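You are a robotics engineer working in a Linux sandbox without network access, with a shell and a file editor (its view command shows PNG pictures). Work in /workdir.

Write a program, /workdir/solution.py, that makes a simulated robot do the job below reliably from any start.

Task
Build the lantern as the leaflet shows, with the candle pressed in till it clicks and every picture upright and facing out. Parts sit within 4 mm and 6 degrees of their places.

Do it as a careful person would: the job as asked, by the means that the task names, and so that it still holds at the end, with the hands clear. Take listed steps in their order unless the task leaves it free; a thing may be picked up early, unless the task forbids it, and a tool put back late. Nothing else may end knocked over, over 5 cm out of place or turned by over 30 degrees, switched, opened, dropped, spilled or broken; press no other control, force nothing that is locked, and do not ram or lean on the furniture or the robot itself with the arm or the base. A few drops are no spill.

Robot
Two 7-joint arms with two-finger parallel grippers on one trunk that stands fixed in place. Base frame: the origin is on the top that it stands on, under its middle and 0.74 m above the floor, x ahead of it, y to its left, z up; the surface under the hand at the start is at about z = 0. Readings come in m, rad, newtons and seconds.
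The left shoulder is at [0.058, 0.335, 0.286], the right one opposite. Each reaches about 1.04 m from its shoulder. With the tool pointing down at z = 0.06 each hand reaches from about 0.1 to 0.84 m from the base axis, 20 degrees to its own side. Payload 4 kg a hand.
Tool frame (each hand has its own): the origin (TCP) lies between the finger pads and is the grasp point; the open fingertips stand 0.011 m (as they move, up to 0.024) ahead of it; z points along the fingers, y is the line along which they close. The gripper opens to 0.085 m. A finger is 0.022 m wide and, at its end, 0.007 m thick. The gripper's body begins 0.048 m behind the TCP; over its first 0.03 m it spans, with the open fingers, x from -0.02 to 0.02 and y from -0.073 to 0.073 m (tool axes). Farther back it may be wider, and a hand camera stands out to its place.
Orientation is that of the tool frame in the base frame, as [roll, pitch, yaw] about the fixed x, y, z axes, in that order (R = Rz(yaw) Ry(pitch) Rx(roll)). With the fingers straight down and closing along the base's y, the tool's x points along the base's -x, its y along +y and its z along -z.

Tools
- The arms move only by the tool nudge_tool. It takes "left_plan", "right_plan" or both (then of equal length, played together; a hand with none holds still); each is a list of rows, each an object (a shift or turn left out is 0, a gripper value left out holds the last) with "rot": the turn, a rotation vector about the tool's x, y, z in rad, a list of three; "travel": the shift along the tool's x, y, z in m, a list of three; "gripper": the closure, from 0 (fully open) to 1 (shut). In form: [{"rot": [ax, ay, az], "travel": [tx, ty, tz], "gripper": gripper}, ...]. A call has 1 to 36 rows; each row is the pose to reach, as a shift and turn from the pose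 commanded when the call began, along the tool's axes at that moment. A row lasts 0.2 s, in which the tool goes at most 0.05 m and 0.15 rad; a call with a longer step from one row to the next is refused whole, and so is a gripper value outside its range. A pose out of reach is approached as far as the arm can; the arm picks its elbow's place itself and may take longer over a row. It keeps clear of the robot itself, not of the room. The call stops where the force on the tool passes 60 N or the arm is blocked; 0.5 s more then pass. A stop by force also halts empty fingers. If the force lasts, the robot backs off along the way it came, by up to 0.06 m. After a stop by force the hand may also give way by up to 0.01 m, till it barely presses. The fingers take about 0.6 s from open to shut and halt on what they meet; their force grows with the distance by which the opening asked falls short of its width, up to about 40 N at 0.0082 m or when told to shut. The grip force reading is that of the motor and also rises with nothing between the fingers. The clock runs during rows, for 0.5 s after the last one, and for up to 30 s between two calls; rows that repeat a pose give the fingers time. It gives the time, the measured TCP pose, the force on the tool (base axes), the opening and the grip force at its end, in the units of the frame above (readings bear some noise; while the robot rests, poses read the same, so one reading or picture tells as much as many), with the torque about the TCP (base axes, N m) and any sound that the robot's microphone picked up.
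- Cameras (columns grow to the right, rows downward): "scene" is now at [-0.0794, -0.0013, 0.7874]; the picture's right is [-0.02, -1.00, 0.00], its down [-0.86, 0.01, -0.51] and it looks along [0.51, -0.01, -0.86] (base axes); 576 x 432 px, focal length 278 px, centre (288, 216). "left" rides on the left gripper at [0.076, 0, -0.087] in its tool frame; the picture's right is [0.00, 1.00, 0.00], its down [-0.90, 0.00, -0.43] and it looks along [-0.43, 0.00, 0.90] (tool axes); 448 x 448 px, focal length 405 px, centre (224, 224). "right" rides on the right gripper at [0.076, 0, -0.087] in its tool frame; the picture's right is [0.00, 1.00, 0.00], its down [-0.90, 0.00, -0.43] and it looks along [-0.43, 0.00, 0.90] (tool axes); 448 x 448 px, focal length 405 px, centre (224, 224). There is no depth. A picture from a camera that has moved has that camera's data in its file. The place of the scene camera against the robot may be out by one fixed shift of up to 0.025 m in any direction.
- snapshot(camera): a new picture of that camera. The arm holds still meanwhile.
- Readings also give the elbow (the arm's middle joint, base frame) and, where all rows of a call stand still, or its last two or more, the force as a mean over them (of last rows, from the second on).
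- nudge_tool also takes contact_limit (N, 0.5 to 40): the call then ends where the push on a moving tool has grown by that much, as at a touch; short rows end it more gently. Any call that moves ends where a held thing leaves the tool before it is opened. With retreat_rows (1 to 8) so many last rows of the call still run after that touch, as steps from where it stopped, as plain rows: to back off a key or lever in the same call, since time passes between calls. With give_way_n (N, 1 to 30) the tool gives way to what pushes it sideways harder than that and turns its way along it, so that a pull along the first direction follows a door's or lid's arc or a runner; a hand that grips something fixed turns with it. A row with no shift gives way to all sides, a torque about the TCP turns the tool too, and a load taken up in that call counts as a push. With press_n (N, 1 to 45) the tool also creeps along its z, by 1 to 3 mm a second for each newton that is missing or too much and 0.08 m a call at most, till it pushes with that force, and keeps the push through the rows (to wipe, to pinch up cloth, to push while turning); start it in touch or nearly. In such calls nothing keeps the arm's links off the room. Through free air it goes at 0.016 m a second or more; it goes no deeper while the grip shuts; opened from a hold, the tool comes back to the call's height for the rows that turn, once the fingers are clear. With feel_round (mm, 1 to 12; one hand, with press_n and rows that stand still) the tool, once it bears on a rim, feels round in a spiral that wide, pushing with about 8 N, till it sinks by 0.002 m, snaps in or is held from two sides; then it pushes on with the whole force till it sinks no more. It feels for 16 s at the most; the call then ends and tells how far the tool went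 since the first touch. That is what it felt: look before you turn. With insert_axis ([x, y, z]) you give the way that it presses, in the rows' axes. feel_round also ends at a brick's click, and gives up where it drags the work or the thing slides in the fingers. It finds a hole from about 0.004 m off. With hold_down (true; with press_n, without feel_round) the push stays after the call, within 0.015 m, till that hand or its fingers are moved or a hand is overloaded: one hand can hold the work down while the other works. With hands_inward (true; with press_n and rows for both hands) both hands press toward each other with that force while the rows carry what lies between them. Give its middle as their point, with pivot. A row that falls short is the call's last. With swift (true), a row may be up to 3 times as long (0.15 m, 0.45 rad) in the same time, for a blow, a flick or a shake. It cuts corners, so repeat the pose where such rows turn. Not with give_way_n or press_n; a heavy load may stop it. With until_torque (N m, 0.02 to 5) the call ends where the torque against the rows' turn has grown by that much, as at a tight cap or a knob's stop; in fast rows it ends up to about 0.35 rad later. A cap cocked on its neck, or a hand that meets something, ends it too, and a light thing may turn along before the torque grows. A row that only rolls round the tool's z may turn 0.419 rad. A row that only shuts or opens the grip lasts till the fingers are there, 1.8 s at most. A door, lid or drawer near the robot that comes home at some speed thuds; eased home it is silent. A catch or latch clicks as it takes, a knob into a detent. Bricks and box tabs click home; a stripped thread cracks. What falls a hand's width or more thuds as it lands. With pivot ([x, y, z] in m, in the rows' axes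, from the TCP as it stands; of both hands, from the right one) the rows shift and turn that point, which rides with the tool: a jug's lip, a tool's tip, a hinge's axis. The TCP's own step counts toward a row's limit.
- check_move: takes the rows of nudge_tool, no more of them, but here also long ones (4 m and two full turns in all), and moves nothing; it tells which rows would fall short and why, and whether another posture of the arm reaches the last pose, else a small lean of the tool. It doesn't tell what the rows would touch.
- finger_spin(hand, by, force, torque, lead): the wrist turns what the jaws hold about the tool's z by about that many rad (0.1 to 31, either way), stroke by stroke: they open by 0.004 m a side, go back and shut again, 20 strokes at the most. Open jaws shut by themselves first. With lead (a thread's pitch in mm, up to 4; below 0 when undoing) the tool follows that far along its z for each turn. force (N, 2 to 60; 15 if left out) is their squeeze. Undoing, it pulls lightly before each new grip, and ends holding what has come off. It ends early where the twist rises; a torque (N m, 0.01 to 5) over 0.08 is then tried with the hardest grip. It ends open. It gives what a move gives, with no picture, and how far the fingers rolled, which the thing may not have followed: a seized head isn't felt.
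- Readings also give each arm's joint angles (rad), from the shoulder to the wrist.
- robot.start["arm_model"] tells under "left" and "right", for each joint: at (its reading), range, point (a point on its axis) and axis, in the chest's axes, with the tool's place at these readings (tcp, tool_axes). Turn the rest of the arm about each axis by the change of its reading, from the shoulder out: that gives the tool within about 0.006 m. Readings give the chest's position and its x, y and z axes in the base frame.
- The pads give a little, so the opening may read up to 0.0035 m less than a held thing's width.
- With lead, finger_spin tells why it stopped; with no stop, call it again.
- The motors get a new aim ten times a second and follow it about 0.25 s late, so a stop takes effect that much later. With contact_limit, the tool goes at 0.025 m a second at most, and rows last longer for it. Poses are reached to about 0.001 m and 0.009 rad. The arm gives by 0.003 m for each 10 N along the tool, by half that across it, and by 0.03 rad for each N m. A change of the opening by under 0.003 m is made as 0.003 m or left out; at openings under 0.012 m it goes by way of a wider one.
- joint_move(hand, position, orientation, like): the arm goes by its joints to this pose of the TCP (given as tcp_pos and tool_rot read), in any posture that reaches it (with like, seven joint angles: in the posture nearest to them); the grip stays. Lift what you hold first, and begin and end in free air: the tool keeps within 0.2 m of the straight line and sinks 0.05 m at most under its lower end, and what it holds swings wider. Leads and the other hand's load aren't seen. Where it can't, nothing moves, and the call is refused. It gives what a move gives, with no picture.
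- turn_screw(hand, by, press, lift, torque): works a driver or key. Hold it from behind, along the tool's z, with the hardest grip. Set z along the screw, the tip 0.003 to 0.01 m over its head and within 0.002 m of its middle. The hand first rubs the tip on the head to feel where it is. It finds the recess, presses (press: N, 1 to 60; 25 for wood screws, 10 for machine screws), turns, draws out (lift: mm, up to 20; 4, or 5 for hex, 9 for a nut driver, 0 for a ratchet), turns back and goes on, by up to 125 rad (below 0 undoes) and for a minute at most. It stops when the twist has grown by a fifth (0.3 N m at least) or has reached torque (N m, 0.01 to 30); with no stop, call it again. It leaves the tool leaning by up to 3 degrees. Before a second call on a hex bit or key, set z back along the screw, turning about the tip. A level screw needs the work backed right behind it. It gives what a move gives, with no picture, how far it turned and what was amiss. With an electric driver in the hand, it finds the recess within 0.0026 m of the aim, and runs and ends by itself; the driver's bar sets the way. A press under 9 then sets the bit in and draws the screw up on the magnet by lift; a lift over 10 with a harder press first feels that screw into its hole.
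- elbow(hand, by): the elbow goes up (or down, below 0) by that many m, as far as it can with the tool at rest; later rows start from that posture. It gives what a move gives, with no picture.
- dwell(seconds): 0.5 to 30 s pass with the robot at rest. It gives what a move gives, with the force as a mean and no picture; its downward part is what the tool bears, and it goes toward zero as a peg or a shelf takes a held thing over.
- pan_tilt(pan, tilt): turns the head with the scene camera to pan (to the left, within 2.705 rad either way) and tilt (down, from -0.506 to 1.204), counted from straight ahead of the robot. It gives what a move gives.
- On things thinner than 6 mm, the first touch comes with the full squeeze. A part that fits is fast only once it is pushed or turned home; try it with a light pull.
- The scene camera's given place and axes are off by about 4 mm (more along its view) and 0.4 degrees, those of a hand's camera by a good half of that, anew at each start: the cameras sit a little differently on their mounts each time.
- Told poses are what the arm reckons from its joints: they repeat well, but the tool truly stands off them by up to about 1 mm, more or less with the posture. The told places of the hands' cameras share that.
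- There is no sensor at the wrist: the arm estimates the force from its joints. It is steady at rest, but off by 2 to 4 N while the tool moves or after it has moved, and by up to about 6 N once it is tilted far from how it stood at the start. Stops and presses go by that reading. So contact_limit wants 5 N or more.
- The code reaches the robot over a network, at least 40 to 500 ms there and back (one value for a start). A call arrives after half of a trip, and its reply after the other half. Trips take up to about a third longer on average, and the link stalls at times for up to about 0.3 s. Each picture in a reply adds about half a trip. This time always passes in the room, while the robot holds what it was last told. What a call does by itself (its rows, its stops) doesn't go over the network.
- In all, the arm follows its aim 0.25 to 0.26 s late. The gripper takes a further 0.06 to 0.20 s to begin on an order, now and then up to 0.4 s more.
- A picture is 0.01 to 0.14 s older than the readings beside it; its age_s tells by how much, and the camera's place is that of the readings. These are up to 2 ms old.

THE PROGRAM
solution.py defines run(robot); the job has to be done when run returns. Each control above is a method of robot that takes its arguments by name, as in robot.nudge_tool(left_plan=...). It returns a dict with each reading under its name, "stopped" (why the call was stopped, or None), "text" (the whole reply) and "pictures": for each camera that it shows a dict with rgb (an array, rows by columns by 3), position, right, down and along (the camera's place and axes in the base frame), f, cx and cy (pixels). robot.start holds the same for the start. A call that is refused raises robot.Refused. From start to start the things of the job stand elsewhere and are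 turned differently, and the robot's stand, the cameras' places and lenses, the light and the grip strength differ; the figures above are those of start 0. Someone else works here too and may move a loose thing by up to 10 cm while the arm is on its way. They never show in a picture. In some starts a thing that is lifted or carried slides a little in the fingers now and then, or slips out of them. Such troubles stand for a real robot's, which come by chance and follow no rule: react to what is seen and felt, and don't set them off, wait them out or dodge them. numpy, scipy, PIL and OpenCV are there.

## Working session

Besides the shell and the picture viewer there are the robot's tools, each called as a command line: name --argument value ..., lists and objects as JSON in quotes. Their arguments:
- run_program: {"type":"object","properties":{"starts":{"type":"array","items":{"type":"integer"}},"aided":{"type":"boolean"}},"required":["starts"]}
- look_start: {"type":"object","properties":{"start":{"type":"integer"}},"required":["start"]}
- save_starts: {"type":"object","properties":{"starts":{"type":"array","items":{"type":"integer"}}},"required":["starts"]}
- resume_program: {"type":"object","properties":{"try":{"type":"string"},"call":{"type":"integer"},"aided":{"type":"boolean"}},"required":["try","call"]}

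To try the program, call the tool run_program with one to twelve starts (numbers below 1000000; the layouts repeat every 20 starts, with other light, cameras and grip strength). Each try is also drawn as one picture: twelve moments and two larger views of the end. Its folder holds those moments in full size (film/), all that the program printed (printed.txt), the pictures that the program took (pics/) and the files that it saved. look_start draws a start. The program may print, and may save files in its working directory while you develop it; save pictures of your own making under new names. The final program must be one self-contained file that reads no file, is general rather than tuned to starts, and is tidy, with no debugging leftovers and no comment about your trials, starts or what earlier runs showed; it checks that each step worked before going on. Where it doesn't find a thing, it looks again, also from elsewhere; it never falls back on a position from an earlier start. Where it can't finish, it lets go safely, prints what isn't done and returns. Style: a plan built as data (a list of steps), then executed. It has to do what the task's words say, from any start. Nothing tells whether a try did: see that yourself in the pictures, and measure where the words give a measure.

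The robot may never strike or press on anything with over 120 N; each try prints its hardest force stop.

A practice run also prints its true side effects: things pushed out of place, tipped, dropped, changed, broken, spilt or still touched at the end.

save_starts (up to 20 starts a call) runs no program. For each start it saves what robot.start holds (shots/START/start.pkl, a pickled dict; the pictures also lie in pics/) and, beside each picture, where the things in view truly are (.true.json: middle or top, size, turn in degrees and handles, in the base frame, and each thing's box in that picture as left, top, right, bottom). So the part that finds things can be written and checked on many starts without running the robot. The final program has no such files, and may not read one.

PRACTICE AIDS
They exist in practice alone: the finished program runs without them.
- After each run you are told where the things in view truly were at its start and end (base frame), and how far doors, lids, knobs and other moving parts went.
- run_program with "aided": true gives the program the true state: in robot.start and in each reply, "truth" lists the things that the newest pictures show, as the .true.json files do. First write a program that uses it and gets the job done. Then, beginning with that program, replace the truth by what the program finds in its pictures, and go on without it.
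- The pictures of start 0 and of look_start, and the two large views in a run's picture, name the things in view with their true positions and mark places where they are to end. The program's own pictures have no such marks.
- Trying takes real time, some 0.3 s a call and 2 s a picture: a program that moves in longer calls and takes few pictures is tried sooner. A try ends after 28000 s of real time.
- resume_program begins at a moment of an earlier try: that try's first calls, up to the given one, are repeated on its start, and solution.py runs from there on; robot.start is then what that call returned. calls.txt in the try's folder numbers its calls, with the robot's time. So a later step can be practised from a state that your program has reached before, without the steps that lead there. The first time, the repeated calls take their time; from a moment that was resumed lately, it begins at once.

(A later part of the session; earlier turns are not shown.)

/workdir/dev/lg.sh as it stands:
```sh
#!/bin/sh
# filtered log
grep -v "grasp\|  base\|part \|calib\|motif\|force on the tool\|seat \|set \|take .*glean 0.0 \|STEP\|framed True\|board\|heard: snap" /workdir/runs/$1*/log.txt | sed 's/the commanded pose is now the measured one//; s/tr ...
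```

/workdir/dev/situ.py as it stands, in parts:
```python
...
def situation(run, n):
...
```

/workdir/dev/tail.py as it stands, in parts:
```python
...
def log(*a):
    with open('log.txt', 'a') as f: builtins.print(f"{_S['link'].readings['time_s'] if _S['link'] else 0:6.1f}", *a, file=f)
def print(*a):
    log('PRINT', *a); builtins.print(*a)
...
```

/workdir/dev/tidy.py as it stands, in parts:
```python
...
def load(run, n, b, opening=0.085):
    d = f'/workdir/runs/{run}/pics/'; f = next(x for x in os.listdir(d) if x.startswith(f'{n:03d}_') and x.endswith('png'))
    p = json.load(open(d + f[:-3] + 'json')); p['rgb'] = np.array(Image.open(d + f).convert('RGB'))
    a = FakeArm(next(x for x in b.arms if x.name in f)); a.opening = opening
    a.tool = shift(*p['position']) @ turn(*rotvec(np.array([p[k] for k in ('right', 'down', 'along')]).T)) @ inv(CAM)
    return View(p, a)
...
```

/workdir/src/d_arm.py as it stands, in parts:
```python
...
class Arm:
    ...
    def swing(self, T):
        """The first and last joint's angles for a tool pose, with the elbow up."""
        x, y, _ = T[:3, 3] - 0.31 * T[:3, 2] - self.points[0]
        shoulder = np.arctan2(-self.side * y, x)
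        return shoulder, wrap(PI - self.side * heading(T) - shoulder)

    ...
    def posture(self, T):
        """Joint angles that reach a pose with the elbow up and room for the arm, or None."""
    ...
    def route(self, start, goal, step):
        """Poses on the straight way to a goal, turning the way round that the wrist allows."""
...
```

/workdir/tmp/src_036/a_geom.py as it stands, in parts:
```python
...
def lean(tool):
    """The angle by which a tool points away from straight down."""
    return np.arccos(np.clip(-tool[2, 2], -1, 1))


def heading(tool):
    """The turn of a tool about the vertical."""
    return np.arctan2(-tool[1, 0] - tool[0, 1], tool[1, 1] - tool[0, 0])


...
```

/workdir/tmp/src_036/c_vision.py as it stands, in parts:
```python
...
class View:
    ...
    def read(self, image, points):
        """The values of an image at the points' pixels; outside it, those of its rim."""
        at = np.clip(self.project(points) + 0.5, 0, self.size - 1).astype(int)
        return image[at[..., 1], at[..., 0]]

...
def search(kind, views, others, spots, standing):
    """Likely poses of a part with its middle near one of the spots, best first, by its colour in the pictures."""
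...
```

run_program --starts '[160,161,162,183]' --aided true

```text
start 160: the program ran to its end; ended at 656 s after 262 calls; force stops 0; side effects: lantern panel1 is still touched; picture: runs/041_start160/film.png
truly, at the start (base frame, m): grooved post middle [0.275, 0.225, 0.062], turned -90.0 degrees; grooved post middle [0.275, 0.3, 0.062], turned -90.0 degrees; grooved post middle [0.395, 0.225, 0.062], turned -90.0 degrees; grooved post middle [0.395, 0.3, 0.062], turned -90.0 degrees; picture panel middle [0.266, -0.2, 0.052], turned -90.0 degrees; picture panel middle [0.266, -0.325, 0.052], turned -90.0 degrees; picture panel middle [0.396, -0.2, 0.052], turned -90.0 degrees; picture panel middle [0.396, -0.325, 0.052], turned -90.0 degrees; lantern roof middle [0.415, 0.12, 0.042], turned -90.0 degrees; electric candle middle [0.26, 0.1, 0.035], turned -90.0 degrees; lantern leaflet middle [0.633, -0.043, 0.133], turned -89.0 degrees; lantern base middle [0.335, -0.04, 0.025], turned -90.0 degrees; lantern kit board middle [0.345, -0.04, 0.013], turned -90.0 degrees
truly, at the end (base frame, m): grooved post middle [0.377, -0.082, 0.07], turned 90.0 degrees; grooved post middle [0.377, 0.002, 0.07], turned -180.0 degrees; grooved post middle [0.293, -0.082, 0.07], turned -90.0 degrees; grooved post middle [0.293, 0.002, 0.07], turned 180.0 degrees; picture panel middle [0.368, -0.152, 0.225], turned 20.0 degrees; picture panel middle [0.267, -0.325, 0.052], turned -90.0 degrees; picture panel middle [0.377, -0.039, 0.078], turned 90.0 degrees; picture panel middle [0.397, -0.325, 0.052], turned -90.0 degrees; lantern roof middle [0.415, 0.12, 0.042], turned -90.0 degrees; electric candle middle [0.335, -0.04, 0.061], turned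 -46.0 degrees; lantern base middle [0.335, -0.04, 0.025], turned -90.0 degrees; lantern kit board middle [0.345, -0.04, 0.013], turned -90.0 degrees; lantern leaflet middle [0.633, -0.043, 0.133], turned -89.0 degrees
left panel: the panel slipped out of the right hand.
LEANT hardest press of base, trunk or arm so far: 38 N
left panel: the left arm was stopped: stopped (left hand): the arm was blocked; the commanded pose is now the measured one.
LEANT hardest press of base, trunk or arm so far: 64 N
While clearing the hands, the left arm was stopped: stopped (left hand): the arm was blocked (forearm on something outside); the commanded pose is now the measured one.
left panel: a hand is not free.
While clearing the hands, the left arm was stopped: stopped (left hand): the arm was blocked (forearm on something outside); the commanded pose is now the measured one.
left panel: a hand is not free.
While clearing the hands, the left arm was stopped: stopped (left hand): the arm was blocked (forearm on something outside); the commanded pose is now the measured one.
left panel: a hand is not free.
While clearing the hands, the left arm was stopped: stopped (left hand): the arm was blocked (forearm on something outside); the commanded pose is now the measured one.
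left panel: a hand is not free.
While clearing the hands, the left arm was stopped: stopped (left hand): the arm was blocked (forearm on something outside); the commanded pose is now the measured one.
left panel: a hand is not free.
While clearing the hands, the left arm was stopped: stopped (left hand): the arm was blocked; the commanded pose is now the measured one.
left panel: a hand is not free.
While clearing the hands, the left arm was stopped: stopped (left hand): the arm was blocked (upper arm on something outside); the commanded pose is now the measured one.
left panel: a hand is not free.
While clearing the hands, the left arm was stopped: stopped (left hand): the arm was blocked (upper arm on something outside); the commanded pose is now the measured one.
Stopped: left panel failed 9 times. Not done: left panel, right panel, front panel, roof.
While clearing the hands, the left arm was stopped: stopped (left hand): the arm was blocked (upper arm on something outside); the commanded pose is now the measured one.
While parking, the left arm was stopped: stopped (left hand): the arm was blocked (upper arm on something outside); the commanded pose is now the measured one.

start 161: the program ran to its end; ended at 648 s after 296 calls; force stops 0; side effects: none; picture: runs/041_start161/film.png
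truly, at the start (base frame, m): grooved post middle [0.275, 0.275, 0.062], turned -90.0 degrees; grooved post middle [0.275, 0.35, 0.062], turned -90.0 degrees; grooved post middle [0.395, 0.275, 0.062], turned -90.0 degrees; grooved post middle [0.395, 0.35, 0.062], turned -90.0 degrees; picture panel middle [0.266, -0.15, 0.052], turned -90.0 degrees; picture panel middle [0.267, -0.275, 0.052], turned -90.0 degrees; picture panel middle [0.396, -0.15, 0.052], turned -90.0 degrees; picture panel middle [0.397, -0.275, 0.052], turned -90.0 degrees; lantern roof middle [0.415, 0.17, 0.042], turned -90.0 degrees; electric candle middle [0.26, 0.15, 0.035], turned -90.0 degrees; lantern base middle [0.335, 0.01, 0.025], turned -90.0 degrees; lantern kit board middle [0.345, 0.01, 0.013], turned -90.0 degrees; lantern leaflet middle [0.633, -0.027, 0.133], turned -90.0 degrees
truly, at the end (base frame, m): grooved post middle [0.377, -0.032, 0.07], turned 90.0 degrees; grooved post middle [0.293, 0.052, 0.07], turned 180.0 degrees; grooved post middle [0.293, -0.032, 0.07], turned -90.0 degrees; grooved post middle [0.377, 0.052, 0.07], turned -180.0 degrees; picture panel middle [0.335, 0.052, 0.078], turned 180.0 degrees; picture panel middle [0.292, 0.01, 0.078], turned -90.0 degrees; picture panel middle [0.377, 0.01, 0.078], turned 90.0 degrees; picture panel middle [0.335, -0.032, 0.078], turned 0.0 degrees; lantern roof middle [0.415, 0.17, 0.042], turned -90.0 degrees; electric candle middle [0.335, 0.01, 0.061], turned -135.0 degrees; lantern base middle [0.335, 0.01, 0.025], turned -90.0 degrees; lantern kit board middle [0.345, 0.01, 0.013], turned -90.0 degrees; lantern leaflet middle [0.633, -0.027, 0.133], turned -90.0 degrees
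back panel: the panel slipped out of the right hand.
Stopped: test ends. Not done: roof.

start 162: the program ran to its end; ended at 2064 s after 620 calls; force stops 0; side effects: none; picture: runs/041_start162/film.png
truly, at the start (base frame, m): grooved post middle [0.225, 0.225, 0.062], turned -90.0 degrees; grooved post middle [0.225, 0.3, 0.062], turned -90.0 degrees; grooved post middle [0.345, 0.225, 0.062], turned -90.0 degrees; grooved post middle [0.345, 0.3, 0.062], turned -90.0 degrees; picture panel middle [0.216, -0.2, 0.052], turned -90.0 degrees; picture panel middle [0.216, -0.325, 0.052], turned -90.0 degrees; picture panel middle [0.346, -0.2, 0.052], turned -90.0 degrees; picture panel middle [0.346, -0.325, 0.052], turned -90.0 degrees; lantern roof middle [0.365, 0.12, 0.042], turned -90.0 degrees; electric candle middle [0.21, 0.1, 0.035], turned -90.0 degrees; lantern leaflet middle [0.583, -0.061, 0.133], turned -88.0 degrees; lantern base middle [0.285, -0.04, 0.025], turned -90.0 degrees; lantern kit board middle [0.295, -0.04, 0.013], turned -90.0 degrees
truly, at the end (base frame, m): grooved post middle [0.243, -0.082, 0.07], turned -90.0 degrees; grooved post middle [0.243, 0.002, 0.07], turned -180.0 degrees; grooved post middle [0.327, -0.082, 0.07], turned 90.0 degrees; grooved post middle [0.327, 0.002, 0.07], turned -180.0 degrees; picture panel middle [0.098, -0.017, 0.006], turned -113.0 degrees; picture panel middle [0.215, -0.325, 0.052], turned -90.0 degrees; picture panel middle [0.327, -0.04, 0.078], turned 90.0 degrees; picture panel middle [0.345, -0.325, 0.052], turned -90.0 degrees; lantern roof middle [0.365, 0.12, 0.042], turned -90.0 degrees; electric candle middle [0.285, -0.04, 0.061], turned -45.0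 degrees; lantern base middle [0.285, -0.04, 0.025], turned -90.0 degrees; lantern kit board middle [0.295, -0.04, 0.013], turned -90.0 degrees; lantern leaflet middle [0.583, -0.061, 0.133], turned -88.0 degrees
back panel: the panel slipped out of the right hand.
left panel: the panel slipped out of the left hand.
left panel: the panel is nowhere in sight.
left panel: no hand could get at the panel.
left panel: the fingers missed the panel.
left panel: no hand could get at the panel.
                          ^^^^^^^^^^^^^^^^^^^^^^^^^^^^^^^^^^^
TimeoutError: step too long

start 183: the program ran to its end; ended at 942 s after 431 calls; force stops 0; side effects: none; picture: runs/041_start183/film.png
truly, at the start (base frame, m): grooved post middle [0.275, 0.125, 0.062], turned -90.0 degrees; grooved post middle [0.275, 0.2, 0.062], turned -90.0 degrees; grooved post middle [0.395, 0.125, 0.062], turned -90.0 degrees; grooved post middle [0.395, 0.2, 0.062], turned -90.0 degrees; picture panel middle [0.267, -0.3, 0.052], turned -90.0 degrees; picture panel middle [0.267, -0.425, 0.052], turned -90.0 degrees; picture panel middle [0.397, -0.3, 0.052], turned -90.0 degrees; picture panel middle [0.397, -0.425, 0.052], turned -90.0 degrees; lantern roof middle [0.415, 0.02, 0.042], turned -90.0 degrees; electric candle middle [0.26, 0.0, 0.035], turned -90.0 degrees; lantern leaflet middle [0.638, -0.144, 0.133], turned -90.0 degrees; lantern base middle [0.335, -0.14, 0.025], turned -90.0 degrees; lantern kit board middle [0.345, -0.14, 0.013], turned -90.0 degrees
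truly, at the end (base frame, m): grooved post middle [0.377, -0.182, 0.07], turned 90.0 degrees; grooved post middle [0.293, -0.098, 0.07], turned -180.0 degrees; grooved post middle [0.293, -0.182, 0.07], turned -91.0 degrees; grooved post middle [0.377, -0.098, 0.07], turned 180.0 degrees; picture panel middle [0.336, -0.098, 0.078], turned 180.0 degrees; picture panel middle [0.293, -0.14, 0.078], turned -90.0 degrees; picture panel middle [0.377, -0.14, 0.078], turned 90.0 degrees; picture panel middle [0.336, -0.181, 0.078], turned 0.0 degrees; lantern roof middle [0.415, 0.02, 0.042], turned -90.0 degrees; electric candle middle [0.335, -0.14, 0.061], turned -45.0 degrees
back panel: the panel slipped out of the right hand.
left panel: the panel would not go in.
Stopped: test ends. Not done: roof.
```

```bash
cd /workdir && sh dev/lg.sh 041_start160 330 | head -50; for s in 161 162 183; do echo == $s; sh dev/lg.sh 041_start$s 260 | grep -v polish; done
```

```text
 386.8 take post left 041 0.85 head -3.14 lean 0.12 glean 0.12 w 0.016 23.8 [274.3 300.3 7.8] r[ 0.002 -0.002 0.004] | t-e [ 0.8 -0.2 0.5] tilt 0 yaw -90.0
 497.3 DROP panel row 6 at [308.8 -75.8 213.6] 0.0
 497.3 PRINT left panel: the panel slipped out of the right hand.
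 561.0 polish 058 3 0.79 [ 0.1 -0.9 -0.1] r[-0.002 -0.014 -0.012]
 561.0 polish 058 3 0.79 [-0. -0. -0.] r[ 0. -0. -0.]
 561.0 found panel 058 0.79 [ 287.4 -158.9 30.2] r[ 0.445 -1.73 0.554] mid [ 252.5 -184.5 22.2] up [-0.79 -0.58 -0.18] x [-0.22 -0. 0.98] True | t-e [ 0.5 0.5 -0.2] tilt 100 yaw 125.0 62
 561.0 choose right pass cost 3.74 [13. -0. 16.7] r[-1.927 0. 2.481] w 0.075 1
 596.1 take panel right 059 0.71 head -2.53 lean 0.15 glean 1.82 w 0.0748 17.8 [ 286.7 -159.1 29.6] r[ 0.446 -1.735 0.555] | t-e [1.2 0.8 0.6] tilt 100 yaw 125.0
 628.4 SHORT left hand out of reach, approached as far as the arm can: row 8 (row 8: joint 1, 7 at its end (1 is at the shoulder); short by 0.003 m and 0.07 rad)
 628.4 polish 062 3 0.72 [-0.4 -0.3 0.6] r[ 0.004 0.026 -0.014]
 633.8 LEANT joint_move the left forearm leant on something, up to 44 N [2.827, -0.949, 0.923, 2.405, 1.81, 1.253, -2.81] [0.3324, -0.0416, 0.3643] [0.3798, -0.1795, 0.2203]
 633.8 LEANT joint_move hardest press of base, trunk or arm so far: 38 N [2.827, -0.949, 0.923, 2.405, 1.81, 1.253, -2.81] [0.3324, -0.0416, 0.3643] [0.3798, -0.1795, 0.2203]
 633.8 joint_move stopped (left hand): the arm was blocked; []
 633.8 PRINT left panel: the left arm was stopped: stopped (left hand): the arm was blocked; .
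 635.8 LEANT joint_move the left forearm leant on something, up to 65 N [2.824, -0.942, 0.916, 2.398, 1.791, 1.243, -2.763] [0.3284, -0.0422, 0.3648] [0.3799, -0.1796, 0.2202]
 635.8 LEANT joint_move hardest press of base, trunk or arm so far: 64 N [2.824, -0.942, 0.916, 2.398, 1.791, 1.243, -2.763] [0.3284, -0.0422, 0.3648] [0.3799, -0.1796, 0.2202]
 635.8 joint_move stopped (left hand): the arm was blocked (forearm on something outside); the commanded pose is now the measure []
 635.8 PRINT While clearing the hands, the left arm was stopped: stopped (left hand): the arm was blocked (forearm on something outside); .
 635.8 PRINT left panel: a hand is not free.
 637.8 LEANT joint_move the left forearm leant on something, up to 64 N [2.817, -0.929, 0.909, 2.395, 1.777, 1.234, -2.723] [0.3259, -0.042, 0.367] [0.3798, -0.1796, 0.2203]
 637.8 joint_move stopped (left hand): the arm was blocked (forearm on something outside); the commanded pose is now the measure []
 637.8 PRINT While clearing the hands, the left arm was stopped: stopped (left hand): the arm was blocked (forearm on something outside); .
 637.8 PRINT left panel: a hand is not free.
 639.8 LEANT joint_move the left forearm leant on something, up to 65 N [2.81, -0.918, 0.901, 2.389, 1.759, 1.223, -2.679] [0.3221, -0.0418, 0.3685] [0.3798, -0.1796, 0.2203]
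 639.8 joint_move stopped (left hand): the arm was blocked (forearm on something outside); the commanded pose is now the measure []
 639.8 PRINT While clearing the hands, the left arm was stopped: stopped (left hand): the arm was blocked (forearm on something outside); .
 639.8 PRINT left panel: a hand is not free.
 641.9 LEANT joint_move the left forearm leant on something, up to 63 N [2.801, -0.906, 0.888, 2.388, 1.744, 1.216, -2.63] [0.3193, -0.0408, 0.3712] [0.3799, -0.1796, 0.2203]
 641.9 joint_move stopped (left hand): the arm was blocked (forearm on something outside); the commanded pose is now the measure []
 641.9 PRINT While clearing the hands, the left arm was stopped: stopped (left hand): the arm was blocked (forearm on something outside); .
 641.9 PRINT left panel: a hand is not free.
 644.1 LEANT joint_move the left forearm leant on something, up to 66 N [2.777, -0.881, 0.873, 2.381, 1.716, 1.216, -2.559] [0.3212, -0.0348, 0.3741] [0.3799, -0.1798, 0.2203]
 644.1 joint_move stopped (left hand): the arm was blocked (forearm on something outside); the commanded pose is now the measure []
 644.1 PRINT While clearing the hands, the left arm was stopped: stopped (left hand): the arm was blocked (forearm on something outside); .
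 644.1 PRINT left panel: a hand is not free.
 646.4 LEANT joint_move the left forearm leant on something, up to 60 N [2.737, -0.85, 0.852, 2.368, 1.676, 1.225, -2.463] [0.328, -0.0237, 0.3785] [0.3798, -0.1796, 0.2203]
 646.4 joint_move stopped (left hand): the arm was blocked; []
 646.4 PRINT While clearing the hands, the left arm was stopped: stopped (left hand): the arm was blocked; .
 646.4 PRINT left panel: a hand is not free.
 648.9 LEANT joint_move the left upper arm leant on something, up to 65 N [2.704, -0.833, 0.822, 2.36, 1.637, 1.236, -2.358] [0.3312, -0.0135, 0.3824] [0.3796, -0.179, 0.2202]
 648.9 joint_move stopped (left hand): the arm was blocked (upper arm on something outside); the commanded pose is now the measu []
 648.9 PRINT While clearing the hands, the left arm was stopped: stopped (left hand): the arm was blocked (upper arm on something outside); .
 648.9 PRINT left panel: a hand is not free.
 651.1 LEANT joint_move the left upper arm leant on something, up to 66 N [2.688, -0.819, 0.806, 2.354, 1.616, 1.23, -2.299] [0.3288, -0.0114, 0.3852] [0.3796, -0.1792, 0.2202]
 651.1 joint_move stopped (left hand): the arm was blocked (upper arm on something outside); the commanded pose is now the measu []
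 651.1 PRINT While clearing the hands, the left arm was stopped: stopped (left hand): the arm was blocked (upper arm on something outside); .
 651.1 PRINT Stopped: left panel failed 9 times. Not done: left panel, right panel, front panel, roof.
 653.3 LEANT joint_move the left upper arm leant on something, up to 65 N [2.672, -0.801, 0.791, 2.349, 1.593, 1.234, -2.238] [0.3281, -0.0075, 0.3877] [0.3797, -0.1791, 0.2202]
 653.3 joint_move stopped (left hand): the arm was blocked (upper arm on something outside); the commanded pose is now the measu []
 653.3 PRINT While clearing the hands, the left arm was stopped: stopped (left hand): the arm was blocked (upper arm on something outside); .
== 161
 241.9 take post left 027 0.86 head -3.14 lean 0.12 glean 0.12 w 0.0161 23.0 [276.2 275.4 7.8] r[ 0.002 -0.002 -1.568] | t-e [-1.1 -0.4 0.5] tilt 0 yaw -90.0
 289.8 take post left 032 0.86 head -3.14 lean 0.12 glean 0.12 w 0.0161 22.9 [275.7 350.6 7.6] r[-0. -0.001 0.002] | t-e [-0.7 -0.6 0.7] tilt 0 yaw -90.0
 372.7 nudge_tool None ['heard: thud']
 375.1 DROP panel row 11 at [387.2 -67.1 214.8] 0.0
 375.1 PRINT back panel: the panel slipped out of the right hand.
 432.6 found panel 049 0.83 [388.3 -63.2 8.3] r[-0.207 -0.218 -1.516] mid [387.8 -51.4 50.7] up [-0.01 0.27 0.96] x [ 0.04 -0.96 0.27] False | t-e [-0.8 -0.6 0.3] tilt 16 yaw -177.0 64
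 471.2 choose left cost 3.22 [ -0. -26. 96.] r[-2.221 2.221 0. ] w 0.003 11
 596.9 choose right cost 0.8 [-0. -0.5 78. ] r[-2.16 2.16 0.13] w 0.003 1
 612.7 take panel right 067 0.67 head -1.56 lean 0.13 glean 0.12 w 0.0029 17.6 [ 264. -275. 8.3] r[-0.064 0.001 -3.138] | t-e [ 1.2 0. -0.2] tilt 2 yaw -90.0
 638.9 PRINT Stopped: test ends. Not done: roof.
 647.6 real 607
== 162
 222.6 take post left 026 0.82 head 3.14 lean 0.12 glean 0.12 w 0.0161 32.4 [224.5 225.4 7.7] r[ 0.001 0. -3.14 ] | t-e [ 0.6 -0.4 0.6] tilt 0 yaw -90.0
 304.3 take post left 036 0.83 head 3.14 lean 0.25 glean 0.25 w 0.0161 31.6 [224.4 300.2 7.7] r[-0. -0.002 -0.004] | t-e [ 0.7 -0.2 0.6] tilt 0 yaw -90.0
 390.4 nudge_tool None ['heard: thud']
 392.7 DROP panel row 8 at [ 339. -135.9 213.9] 0.0
 392.7 PRINT back panel: the panel slipped out of the right hand.
 445.2 found panel 053 0.84 [ 333.8 -194.9 21.9] r[ 0.356 -1.661 0.408] mid [ 295. -215.2 17. ] up [-0.88 -0.46 -0.11] x [-0.13 0. 0.99] True | t-e [-0. 0.2 -0. ] tilt 97 yaw 118.0 56
 445.2 choose left pass cost 2.4 [ 6. -0. 44.] r[-2.221 0. 2.221] w 0.075 2
 497.0 take panel left 054 0.72 head -2.66 lean 0.12 glean 1.57 w 0.0744 17.7 [ 333.4 -193.9 22.3] r[ 0.36 -1.66 0.415] | t-e [ 0.2 -0.6 -0.5] tilt 97 yaw 118.0
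 615.0 DROP panel row 8 at [268.3 -45. 213.9] 0.0
 615.0 PRINT left panel: the panel slipped out of the left hand.
1048.5 PRINT left panel: the panel is nowhere in sight.
1144.6 found panel 113 0.82 [ 57.4 -13.5 6.2] r[ 1.838 -0.739 1.891] mid [ 91.9 -40.8 6. ] up [ 0.78 -0.62 -0. ] x [-0.06 -0.08 1. ] False | t-e [ 0.1 -0.2 -0. ] tilt 90 yaw -128.0 89
1202.1 DISLODGED [(array([ 91.9, -40.8, 6. ]), array([12.4, 15.7, 0. ]))] [(array([103.8, -89.2, 260.2]), np.float64(0.6), np.float64(-0.67))] 69
1202.1 PRINT left panel: no hand could get at the panel.
1625.5 found panel 154 0.81 [160.5 300. 29.4] r[ 1.556 0.319 -0.318] mid [160.5 256. 29.1] up [-0. -1. -0.01] x [ 0.92 0. -0.39] False | t-e [ -65.5 -285. -23.1] tilt 94 yaw -120.0 494
1651.2 choose left pass cost 1.67 [ 0. 31.7 13.9] r[ 1.437 -1.437 1.044] w 0.003 8
1676.5 PRINT left panel: the fingers missed the panel.
1726.9 found panel 165 0.82 [132.8 -51.4 8.2] r[-0.402 -1.589 -0.437] mid [ 94.9 -29. 6. ] up [-0.86 0.51 -0.05] x [-0.06 -0.01 1. ] False | t-e [0.1 0. 0. ] tilt 94 yaw -120.0 67
1785.7 DISLODGED [(array([ 94.9, -29. , 6. ]), array([10.2, 17.2, 0. ]))] [(array([113. , -75. , 260.5]), np.float64(0.6), np.float64(-0.54))] 130
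1785.7 PRINT left panel: no hand could get at the panel.
2064.1 ^^^^^^^^^^^^^^^^^^^^^^^^^^^^^^^
TimeoutError: step too long

2064.1 real 2206
== 183
 365.7 DROP panel row 17 at [ 382.2 -178. 213.8] 0.0
 365.7 PRINT back panel: the panel slipped out of the right hand.
 417.3 found panel 049 0.82 [ 396.4 -188.9 35.6] r[ 1.734 -0.933 1.213] mid [ 412.3 -228.8 26.2] up [ 0.36 -0.91 -0.21] x [ 0.27 -0.12 0.96] True | t-e [-0.3 -0.2 -0.2] tilt 102 yaw -156.0 52
 417.3 choose right pass cost 2.4 [ 6. 0. 44.] r[-0. -1.571 -0. ] w 0.075 2
 445.9 take panel right 050 0.74 head 1.97 lean 0.3 glean 1.57 w 0.0742 17.4 [ 396.6 -188.4 35.4] r[ 1.734 -0.928 1.211] | t-e [-0.5 -0.7 0. ] tilt 102 yaw -156.0
 563.1 take panel right 062 0.84 head 1.57 lean 0.25 glean 0.25 w 0.0029 17.8 [ 261.6 -300. 8.2] r[0.069 0.006 3.139] | t-e [ 1.5 -0.2 -0.1] tilt 0 yaw -90.0
 582.3 DROP panel row 24 at [ 312.5 -165.6 234.1] 0.0032
 639.1 PRINT left panel: the panel would not go in.
 663.6 PUT DOWN
 711.4 found panel 082 0.83 [ 264.7 -319.8 41.3] r[0.019 1.846 2.533] mid [ 265.3 -278. 54.8] up [0.01 0.95 0.31] x [-1. 0.01 0.01] True | t-e [-0.3 -1. 1.2] tilt 72 yaw -90.0 59
 711.4 choose right pass cost 3.22 [ 0. 45. 82.2] r[ 1.437 -1.437 1.044] w 0.003 23
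 759.1 take panel right 083 0.87 head -1.59 lean 0.01 glean 1.26 w 0.0029 17.8 [ 264.2 -320. 41.4] r[0.019 1.843 2.53 ] | t-e [ 0. -0.9 1.1] tilt 72 yaw -90.0
 796.5 take panel left 088 0.85 head -1.22 lean 0.74 glean 0.25 w 0.0029 17.7 [399.7 -50.7 186.8] r[ 0.119 -0.691 -2.714] | t-e [ 0.4 1. -0.4] tilt 29 yaw -70.0
 890.2 choose right cost 0.8 [-0. 0. 78.] r[ 2.221 2.221 -0. ] w 0.003 0
 926.0 PRINT Stopped: test ends. Not done: roof.
 942.1 real 951
```

View /workdir/runs/041_start160/film.png

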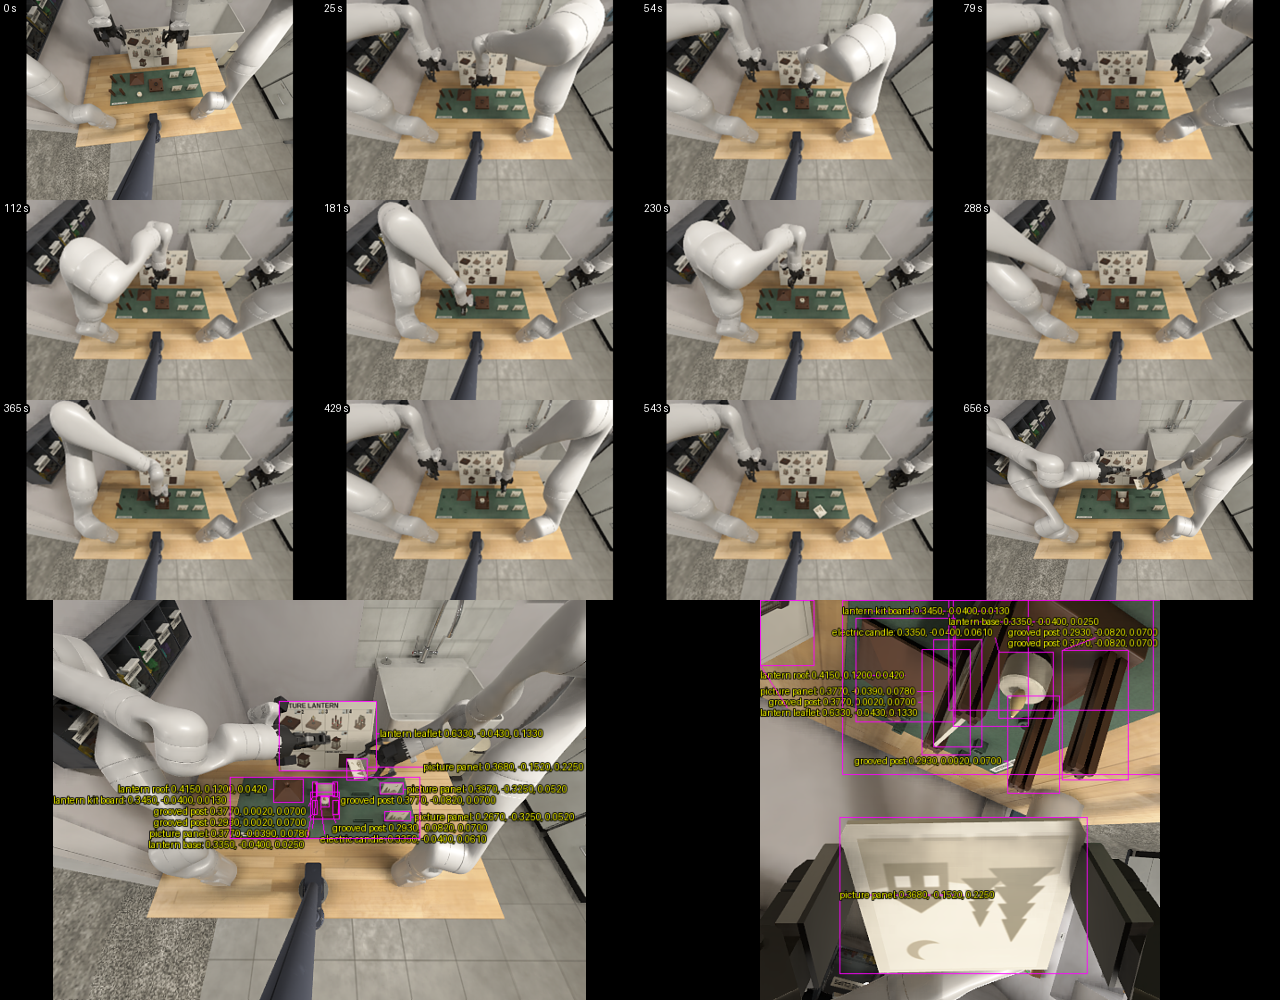

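```bash
cd /workdir && cat > tmp/j160.py <<'EOF'
exec(open('/workdir/dev/situ.py').read().split("if __name__ == '__main__':\n  for run")[0])
run = '041_start160'
b, L = situation(run, '058'); arm = b.arms[1]; prev = None
for n in ('060', '061', '062'):
    r = pickle.load(open(f'/workdir/runs/{run}/v_{n}.pkl', 'rb'))
    T = r['tool']; print(n, r['time_s'], r['why'], 'pos', T[:3, 3], 'lean', round(lean(T), 2), 'head', round(heading(T), 2), 'z', T[:3, 2])
    print('   real', np.array(r['left_joint angles']), r['left_elbow']); print('   plan', arm.posture(T), arm.swing(T))
    if prev is not None:
        for P in arm.route(prev, T, 0.04): print('      ', arm.posture(P), np.array(arm.swing(P)))
    prev = T
print(arm.limits.T)
EOF
python tmp/j160.py; sed -n '/ 596\./,$p' runs/041_start160/calls.txt | head -30 | tr '\n' ';'; grep -h "SHORT" runs/0[23]*/log.txt runs/04*/log.txt | cut -c1-200 | sed 's/^ *[0-9.]* *//' | cut -c1-140 | sort | uniq -c | sort -rn | head -40
```

```text
239 596.1 s nudge_tool;240 597.6 s nudge_tool;241 600.8 s nudge_tool;242 604.8 s joint_move;243 606.6 s nudge_tool;244 615.3 s joint_move;245 616.4 s nudge_tool;246 616.9 s snapshot;247 620.7 s nudge_tool;248 621.1 s snapshot;249 624.3 s nudge_tool;250 624.8 s snapshot;251 628.4 s nudge_tool;252 633.8 s joint_move;253 635.8 s joint_move;254 637.8 s joint_move;255 639.8 s joint_move;256 641.9 s joint_move;257 644.1 s joint_move;258 646.4 s joint_move;259 648.9 s joint_move;260 651.1 s joint_move;261 653.3 s joint_move;262 655.4 s joint_move;      1 SHORT right hand out of reach, approached as far as the arm can: row 8 (row 8: the arm would meet the other arm; short by 0.018 m and 0.0 ra
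      1 SHORT right hand out of reach, approached as far as the arm can: row 13 (row 13: joint 4 at its end (1 is at the shoulder); short by 0.006 m
      1 SHORT left hand out of reach, approached as far as the arm can: row 8 (row 8: joint 1, 7 at its end (1 is at the shoulder); short by 0.003 m
      1 SHORT left hand out of reach, approached as far as the arm can: row 10 (row 10: joint 6, 7 at its end (1 is at the shoulder); short by 0.006Traceback (most recent call last):
  File "/workdir/tmp/j160.py", line 6, in <module>
    T = r['tool']; print(n, r['time_s'], r['why'], 'pos', T[:3, 3], 'lean', round(lean(T), 2), 'head', round(heading(T), 2), 'z', T[:3, 2])
                            ~^^^^^^^^^^
KeyError: 'time_s'
```

```bash
cd /workdir && python - <<'EOF'
import pickle
r = pickle.load(open('/workdir/runs/041_start160/v_060.pkl', 'rb')); print(r.keys()); print(r['text'][:1500])
r = pickle.load(open('/workdir/runs/041_start160/v_062.pkl', 'rb')); print(r['text'][:300])
EOF
sed -i "s/r\['time_s'\], //; s/print('   real', np.array(r\['left_joint angles'\]), r\['left_elbow'\]); //" tmp/j160.py; python tmp/j160.py
```

```text
dict_keys(['stopped', 'text', 'taken', 'truth', 'pictures', 'tool', 'opening', 'mount', 'why', 'things'])
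taken
taken
060 look_from pos [ 0.275 -0.07   0.294] lean 0.96 head 0.18 z [ 0.469 -0.672 -0.573]
   plan [ 1.218 -0.012  0.     2.426  2.362  0.3   -0.531] (np.float64(1.2224682948490926), np.float64(1.7426083637295227))
061 look_from pos [ 0.301 -0.081  0.329] lean 0.96 head 1.75 z [ 0.466 -0.673 -0.575]
   plan [ 1.121 -0.044 -0.     2.299  2.055  0.143 -1.719] (np.float64(1.1247704721948768), np.float64(0.2707017876600837))
       [ 1.21  -0.016  0.     2.416  2.351  0.287 -0.633] [1.214 1.63 ]
       [ 1.202 -0.019  0.     2.407  2.338  0.274 -0.735] [1.206 1.517]
       [ 1.194 -0.022  0.     2.397  2.325  0.261 -0.836] [1.198 1.405]
       [ 1.187 -0.025  0.     2.387  2.309  0.248 -0.935] [1.19  1.292]
       [ 1.179 -0.028  0.     2.378  2.292  0.235 -1.033] [1.183 1.179]
       [ 1.171 -0.03   0.     2.368  2.274  0.223 -1.129] [1.175 1.066]
       [ 1.164 -0.033  0.     2.358  2.253  0.211 -1.223] [1.167 0.952]
       [ 1.156 -0.035 -0.     2.348  2.229  0.199 -1.315] [1.16  0.839]
       [ 1.149 -0.037 -0.     2.339  2.202  0.187 -1.403] [1.153 0.726]
       [ 1.142 -0.039 -0.     2.329  2.172  0.176 -1.489] [1.146 0.612]
       [ 1.135 -0.041 -0.     2.319  2.137  0.164 -1.57 ] [1.139 0.498]
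       [ 1.128 -0.042 -0.     2.309  2.1    0.153 -1.648] [1.132 0.385]
       [ 1.121 -0.044 -0.     2.299  2.055  0.143 -1.719] [1.125 0.271]
062 look_from pos [ 0.326 -0.061  0.327] lean 0.96 head 2.8 z [ 0.471 -0.669 -0.575]
   plan [ 0.986 -0.05  -0.     2.317 -0.273 -0.086 -0.357] (np.float64(0.991728084205125), np.float64(-0.6474469247888361))
       [ 1.106 -0.045 -0.     2.302  2.108  0.134 -1.879] [1.11  0.168]
       [ 1.092 -0.046 -0.     2.303  2.163  0.126 -2.042] [1.096 0.066]
       [ 1.078 -0.047 -0.     2.306  2.226  0.118 -2.213] [ 1.081 -0.036]
       [ 1.063 -0.048 -0.     2.308  2.306  0.111 -2.401] [ 1.066 -0.138]
       [ 1.048 -0.048 -0.     2.31   2.389  0.104 -2.591] [ 1.052 -0.24 ]
       [ 1.031 -0.049  0.     2.313 -0.634 -0.098  0.325] [ 1.037 -0.342]
       [ 1.017 -0.049  0.     2.314 -0.529 -0.093  0.113] [ 1.022 -0.444]
       [ 1.001 -0.05  -0.     2.316 -0.403 -0.089 -0.12 ] [ 1.007 -0.546]
       [ 0.986 -0.05  -0.     2.317 -0.273 -0.086 -0.357] [ 0.992 -0.647]
[[-3.054 -2.199 -3.054  0.035 -3.054 -2.042 -3.054]
 [ 3.054  2.199  3.054  2.531  3.054  2.042  3.054]]
```

```bash
cd /workdir && cat dev/show2.py | head -30; grep -n "base\b" runs/041_start162/log.txt | sed -n '1,200p' | awk '{print $2,$3,$4}' | tail -32 | tr '\n' ';'; python - <<'EOF'
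import glob, re, numpy as np
for f in sorted(glob.glob('/workdir/runs/*/log.txt')):
    L = open(f).read().splitlines(); want = False; board = None
    for l in L:
        m = re.search(r'board \[(.*?)\]', l)
        if m: board = np.array(m.group(1).split(), float)
        if 'slipped out' in l: want = True
        m = re.search(r'found (\w+) \d+ \S+ \[(.*?)\] r', l)
        if m and want and board is not None:
            want = False; p = np.array(m.group(2).split(), float) - board
            print(f.split('/')[3][:3], m.group(1)[:4], int(p[0]), int(p[1]), end=' | ')
EOF
```

```text
import sys
exec(open('/workdir/dev/lib.py').read())
S = int(os.environ.get('S', 400)); over = int(os.environ.get('O', 0)); cols = int(os.environ.get('C', 4))
ims = []
for a in sys.argv[1:]:
    if 'start' in a: d = '/workdir/runs/' + a; continue
    v = load(d, a.zfill(3))
    things = [Thing(KINDS[k].shape, T) for k, T in v.reply.get('things', []) if k in KINDS] if over else []
    ims.append(draw(v, things, None, S, d[-10:] + ' ' + a + ' ' + v.cam + ' ' + v.reply['why']))
sheet(ims, cols)
284.2 base 035;315.4 base 038;317.3 base 039;327.4 base 040;350.6 base 043;352.8 base 044;363.0 base 045;412.6 base 050;561.9 base 061;563.3 base 062;575.3 base 063;629.8 base 068;738.2 base 077;782.7 base 080;856.6 base 086;917.8 base 092;977.4 base 097;base 100 [0.0];base 108 [0.69];base 116 [0.69];base 125 [0.69];base 128 [0.7];base 134 [0.62];base 140 [0.71];base 146 [0.0];base 152 [0.0];base 160 [0.72];base 168 [0.67];base 174 [0.69];base 177 [0.7];base 183 [0.63];base 186 [0.69];008 post -17 181 | 009 pane -9 -269 | 015 post -68 212 | 016 cand -19 26 | 016 pane 59 -41 | 016 pane -26 41 | 016 pane 24 -200 | 016 pane 103 -78 | 016 cand -91 132 | 016 pane 42 -71 | 016 pane -10 -57 | 016 cand -66 83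 | 016 pane 116 36 | 016 pane -28 -158 | 016 pane -29 -174 | 016 pane -50 -27 | 016 roof 3 159 | 016 cand -58 112 | 016 pane 34 1 | 016 pane 1 -77 | 018 post -70 262 | 018 post -61 239 | 018 post -57 112 | 019 pane 14 -60 | 019 pane 24 -55 | 019 pane -25 33 | 019 pane -26 -75 | 019 pane 100 -133 | 019 pane 102 -133 | 019 pane 56 -273 | 019 pane -60 -45 | 019 roof 61 102 | 019 pane 30 -66 | 019 pane -113 -291 | 019 pane -111 -289 | 019 pane -50 -102 | 019 pane 19 -191 | 019 pane 39 310 | 019 roof -24 102 | 027 cand -27 30 | 027 post -67 220 | 027 pane -58 -170 | 027 roof 66 111 | 027 cand -142 154 | 027 post -121 -43 | 027 pane -11 -39 | 027 pane -49 -254 | 027 roof 5 229 | 027 cand 22 221 | 027 pane -51 28 | 027 roof 50 122 | 027 cand 12 72 | 027 post -25 36 | 027 pane -96 -213 | 027 roof 58 135 | 027 post -64 97 | 027 pane -26 -83 | 027 post -32 261 | 027 pane 11 -60 | 027 pane -29 -145 | 027 pane 137 -130 | 027 pane -66 75 | 027 roof 5 164 | 034 cand 156 -86 | 034 cand -103 241 | 034 post -67 303 | 034 pane 67 -151 | 034 roof 138 77 | 034 cand -91 76 | 034 post -55 17 | 034 post -51 219 | 034 pane 26 -97 | 034 pane 74 -175 | 034 pane -23 -169 | 034 post 49 265 | 034 post 35 300 | 034 pane 91 -90 | 034 pane 86 3 | 034 pane -51 -157 | 035 pane -44 -285 | 041 pane -56 -119 | 041 pane 42 -72 | 041 pane 39 -154 | 041 pane -236 27 | 041 pane 51 -48 | 
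```

```bash
cd /workdir && S=320 python dev/show2.py 041_start162 66 67 68 111 112 113 152 154 155 163 164 165; ls -t tmp/*.png | head -2
```

```text
tmp/z.png
tmp/z1.png
```

```bash
cd /workdir && grep -n "def sheet" -A8 dev/lib.py
```

```text
43:def sheet(ims, cols=3, name='z'):
44-    S = ims[0].width
45-    W = Image.new('RGB', (S * cols, ims[0].height * ((len(ims) + cols - 1) // cols)))
46-    for k, im in enumerate(ims): W.paste(im, (k % cols * S, k // cols * ims[0].height))
47-    W.save(f'/workdir/tmp/{name}.png')
```

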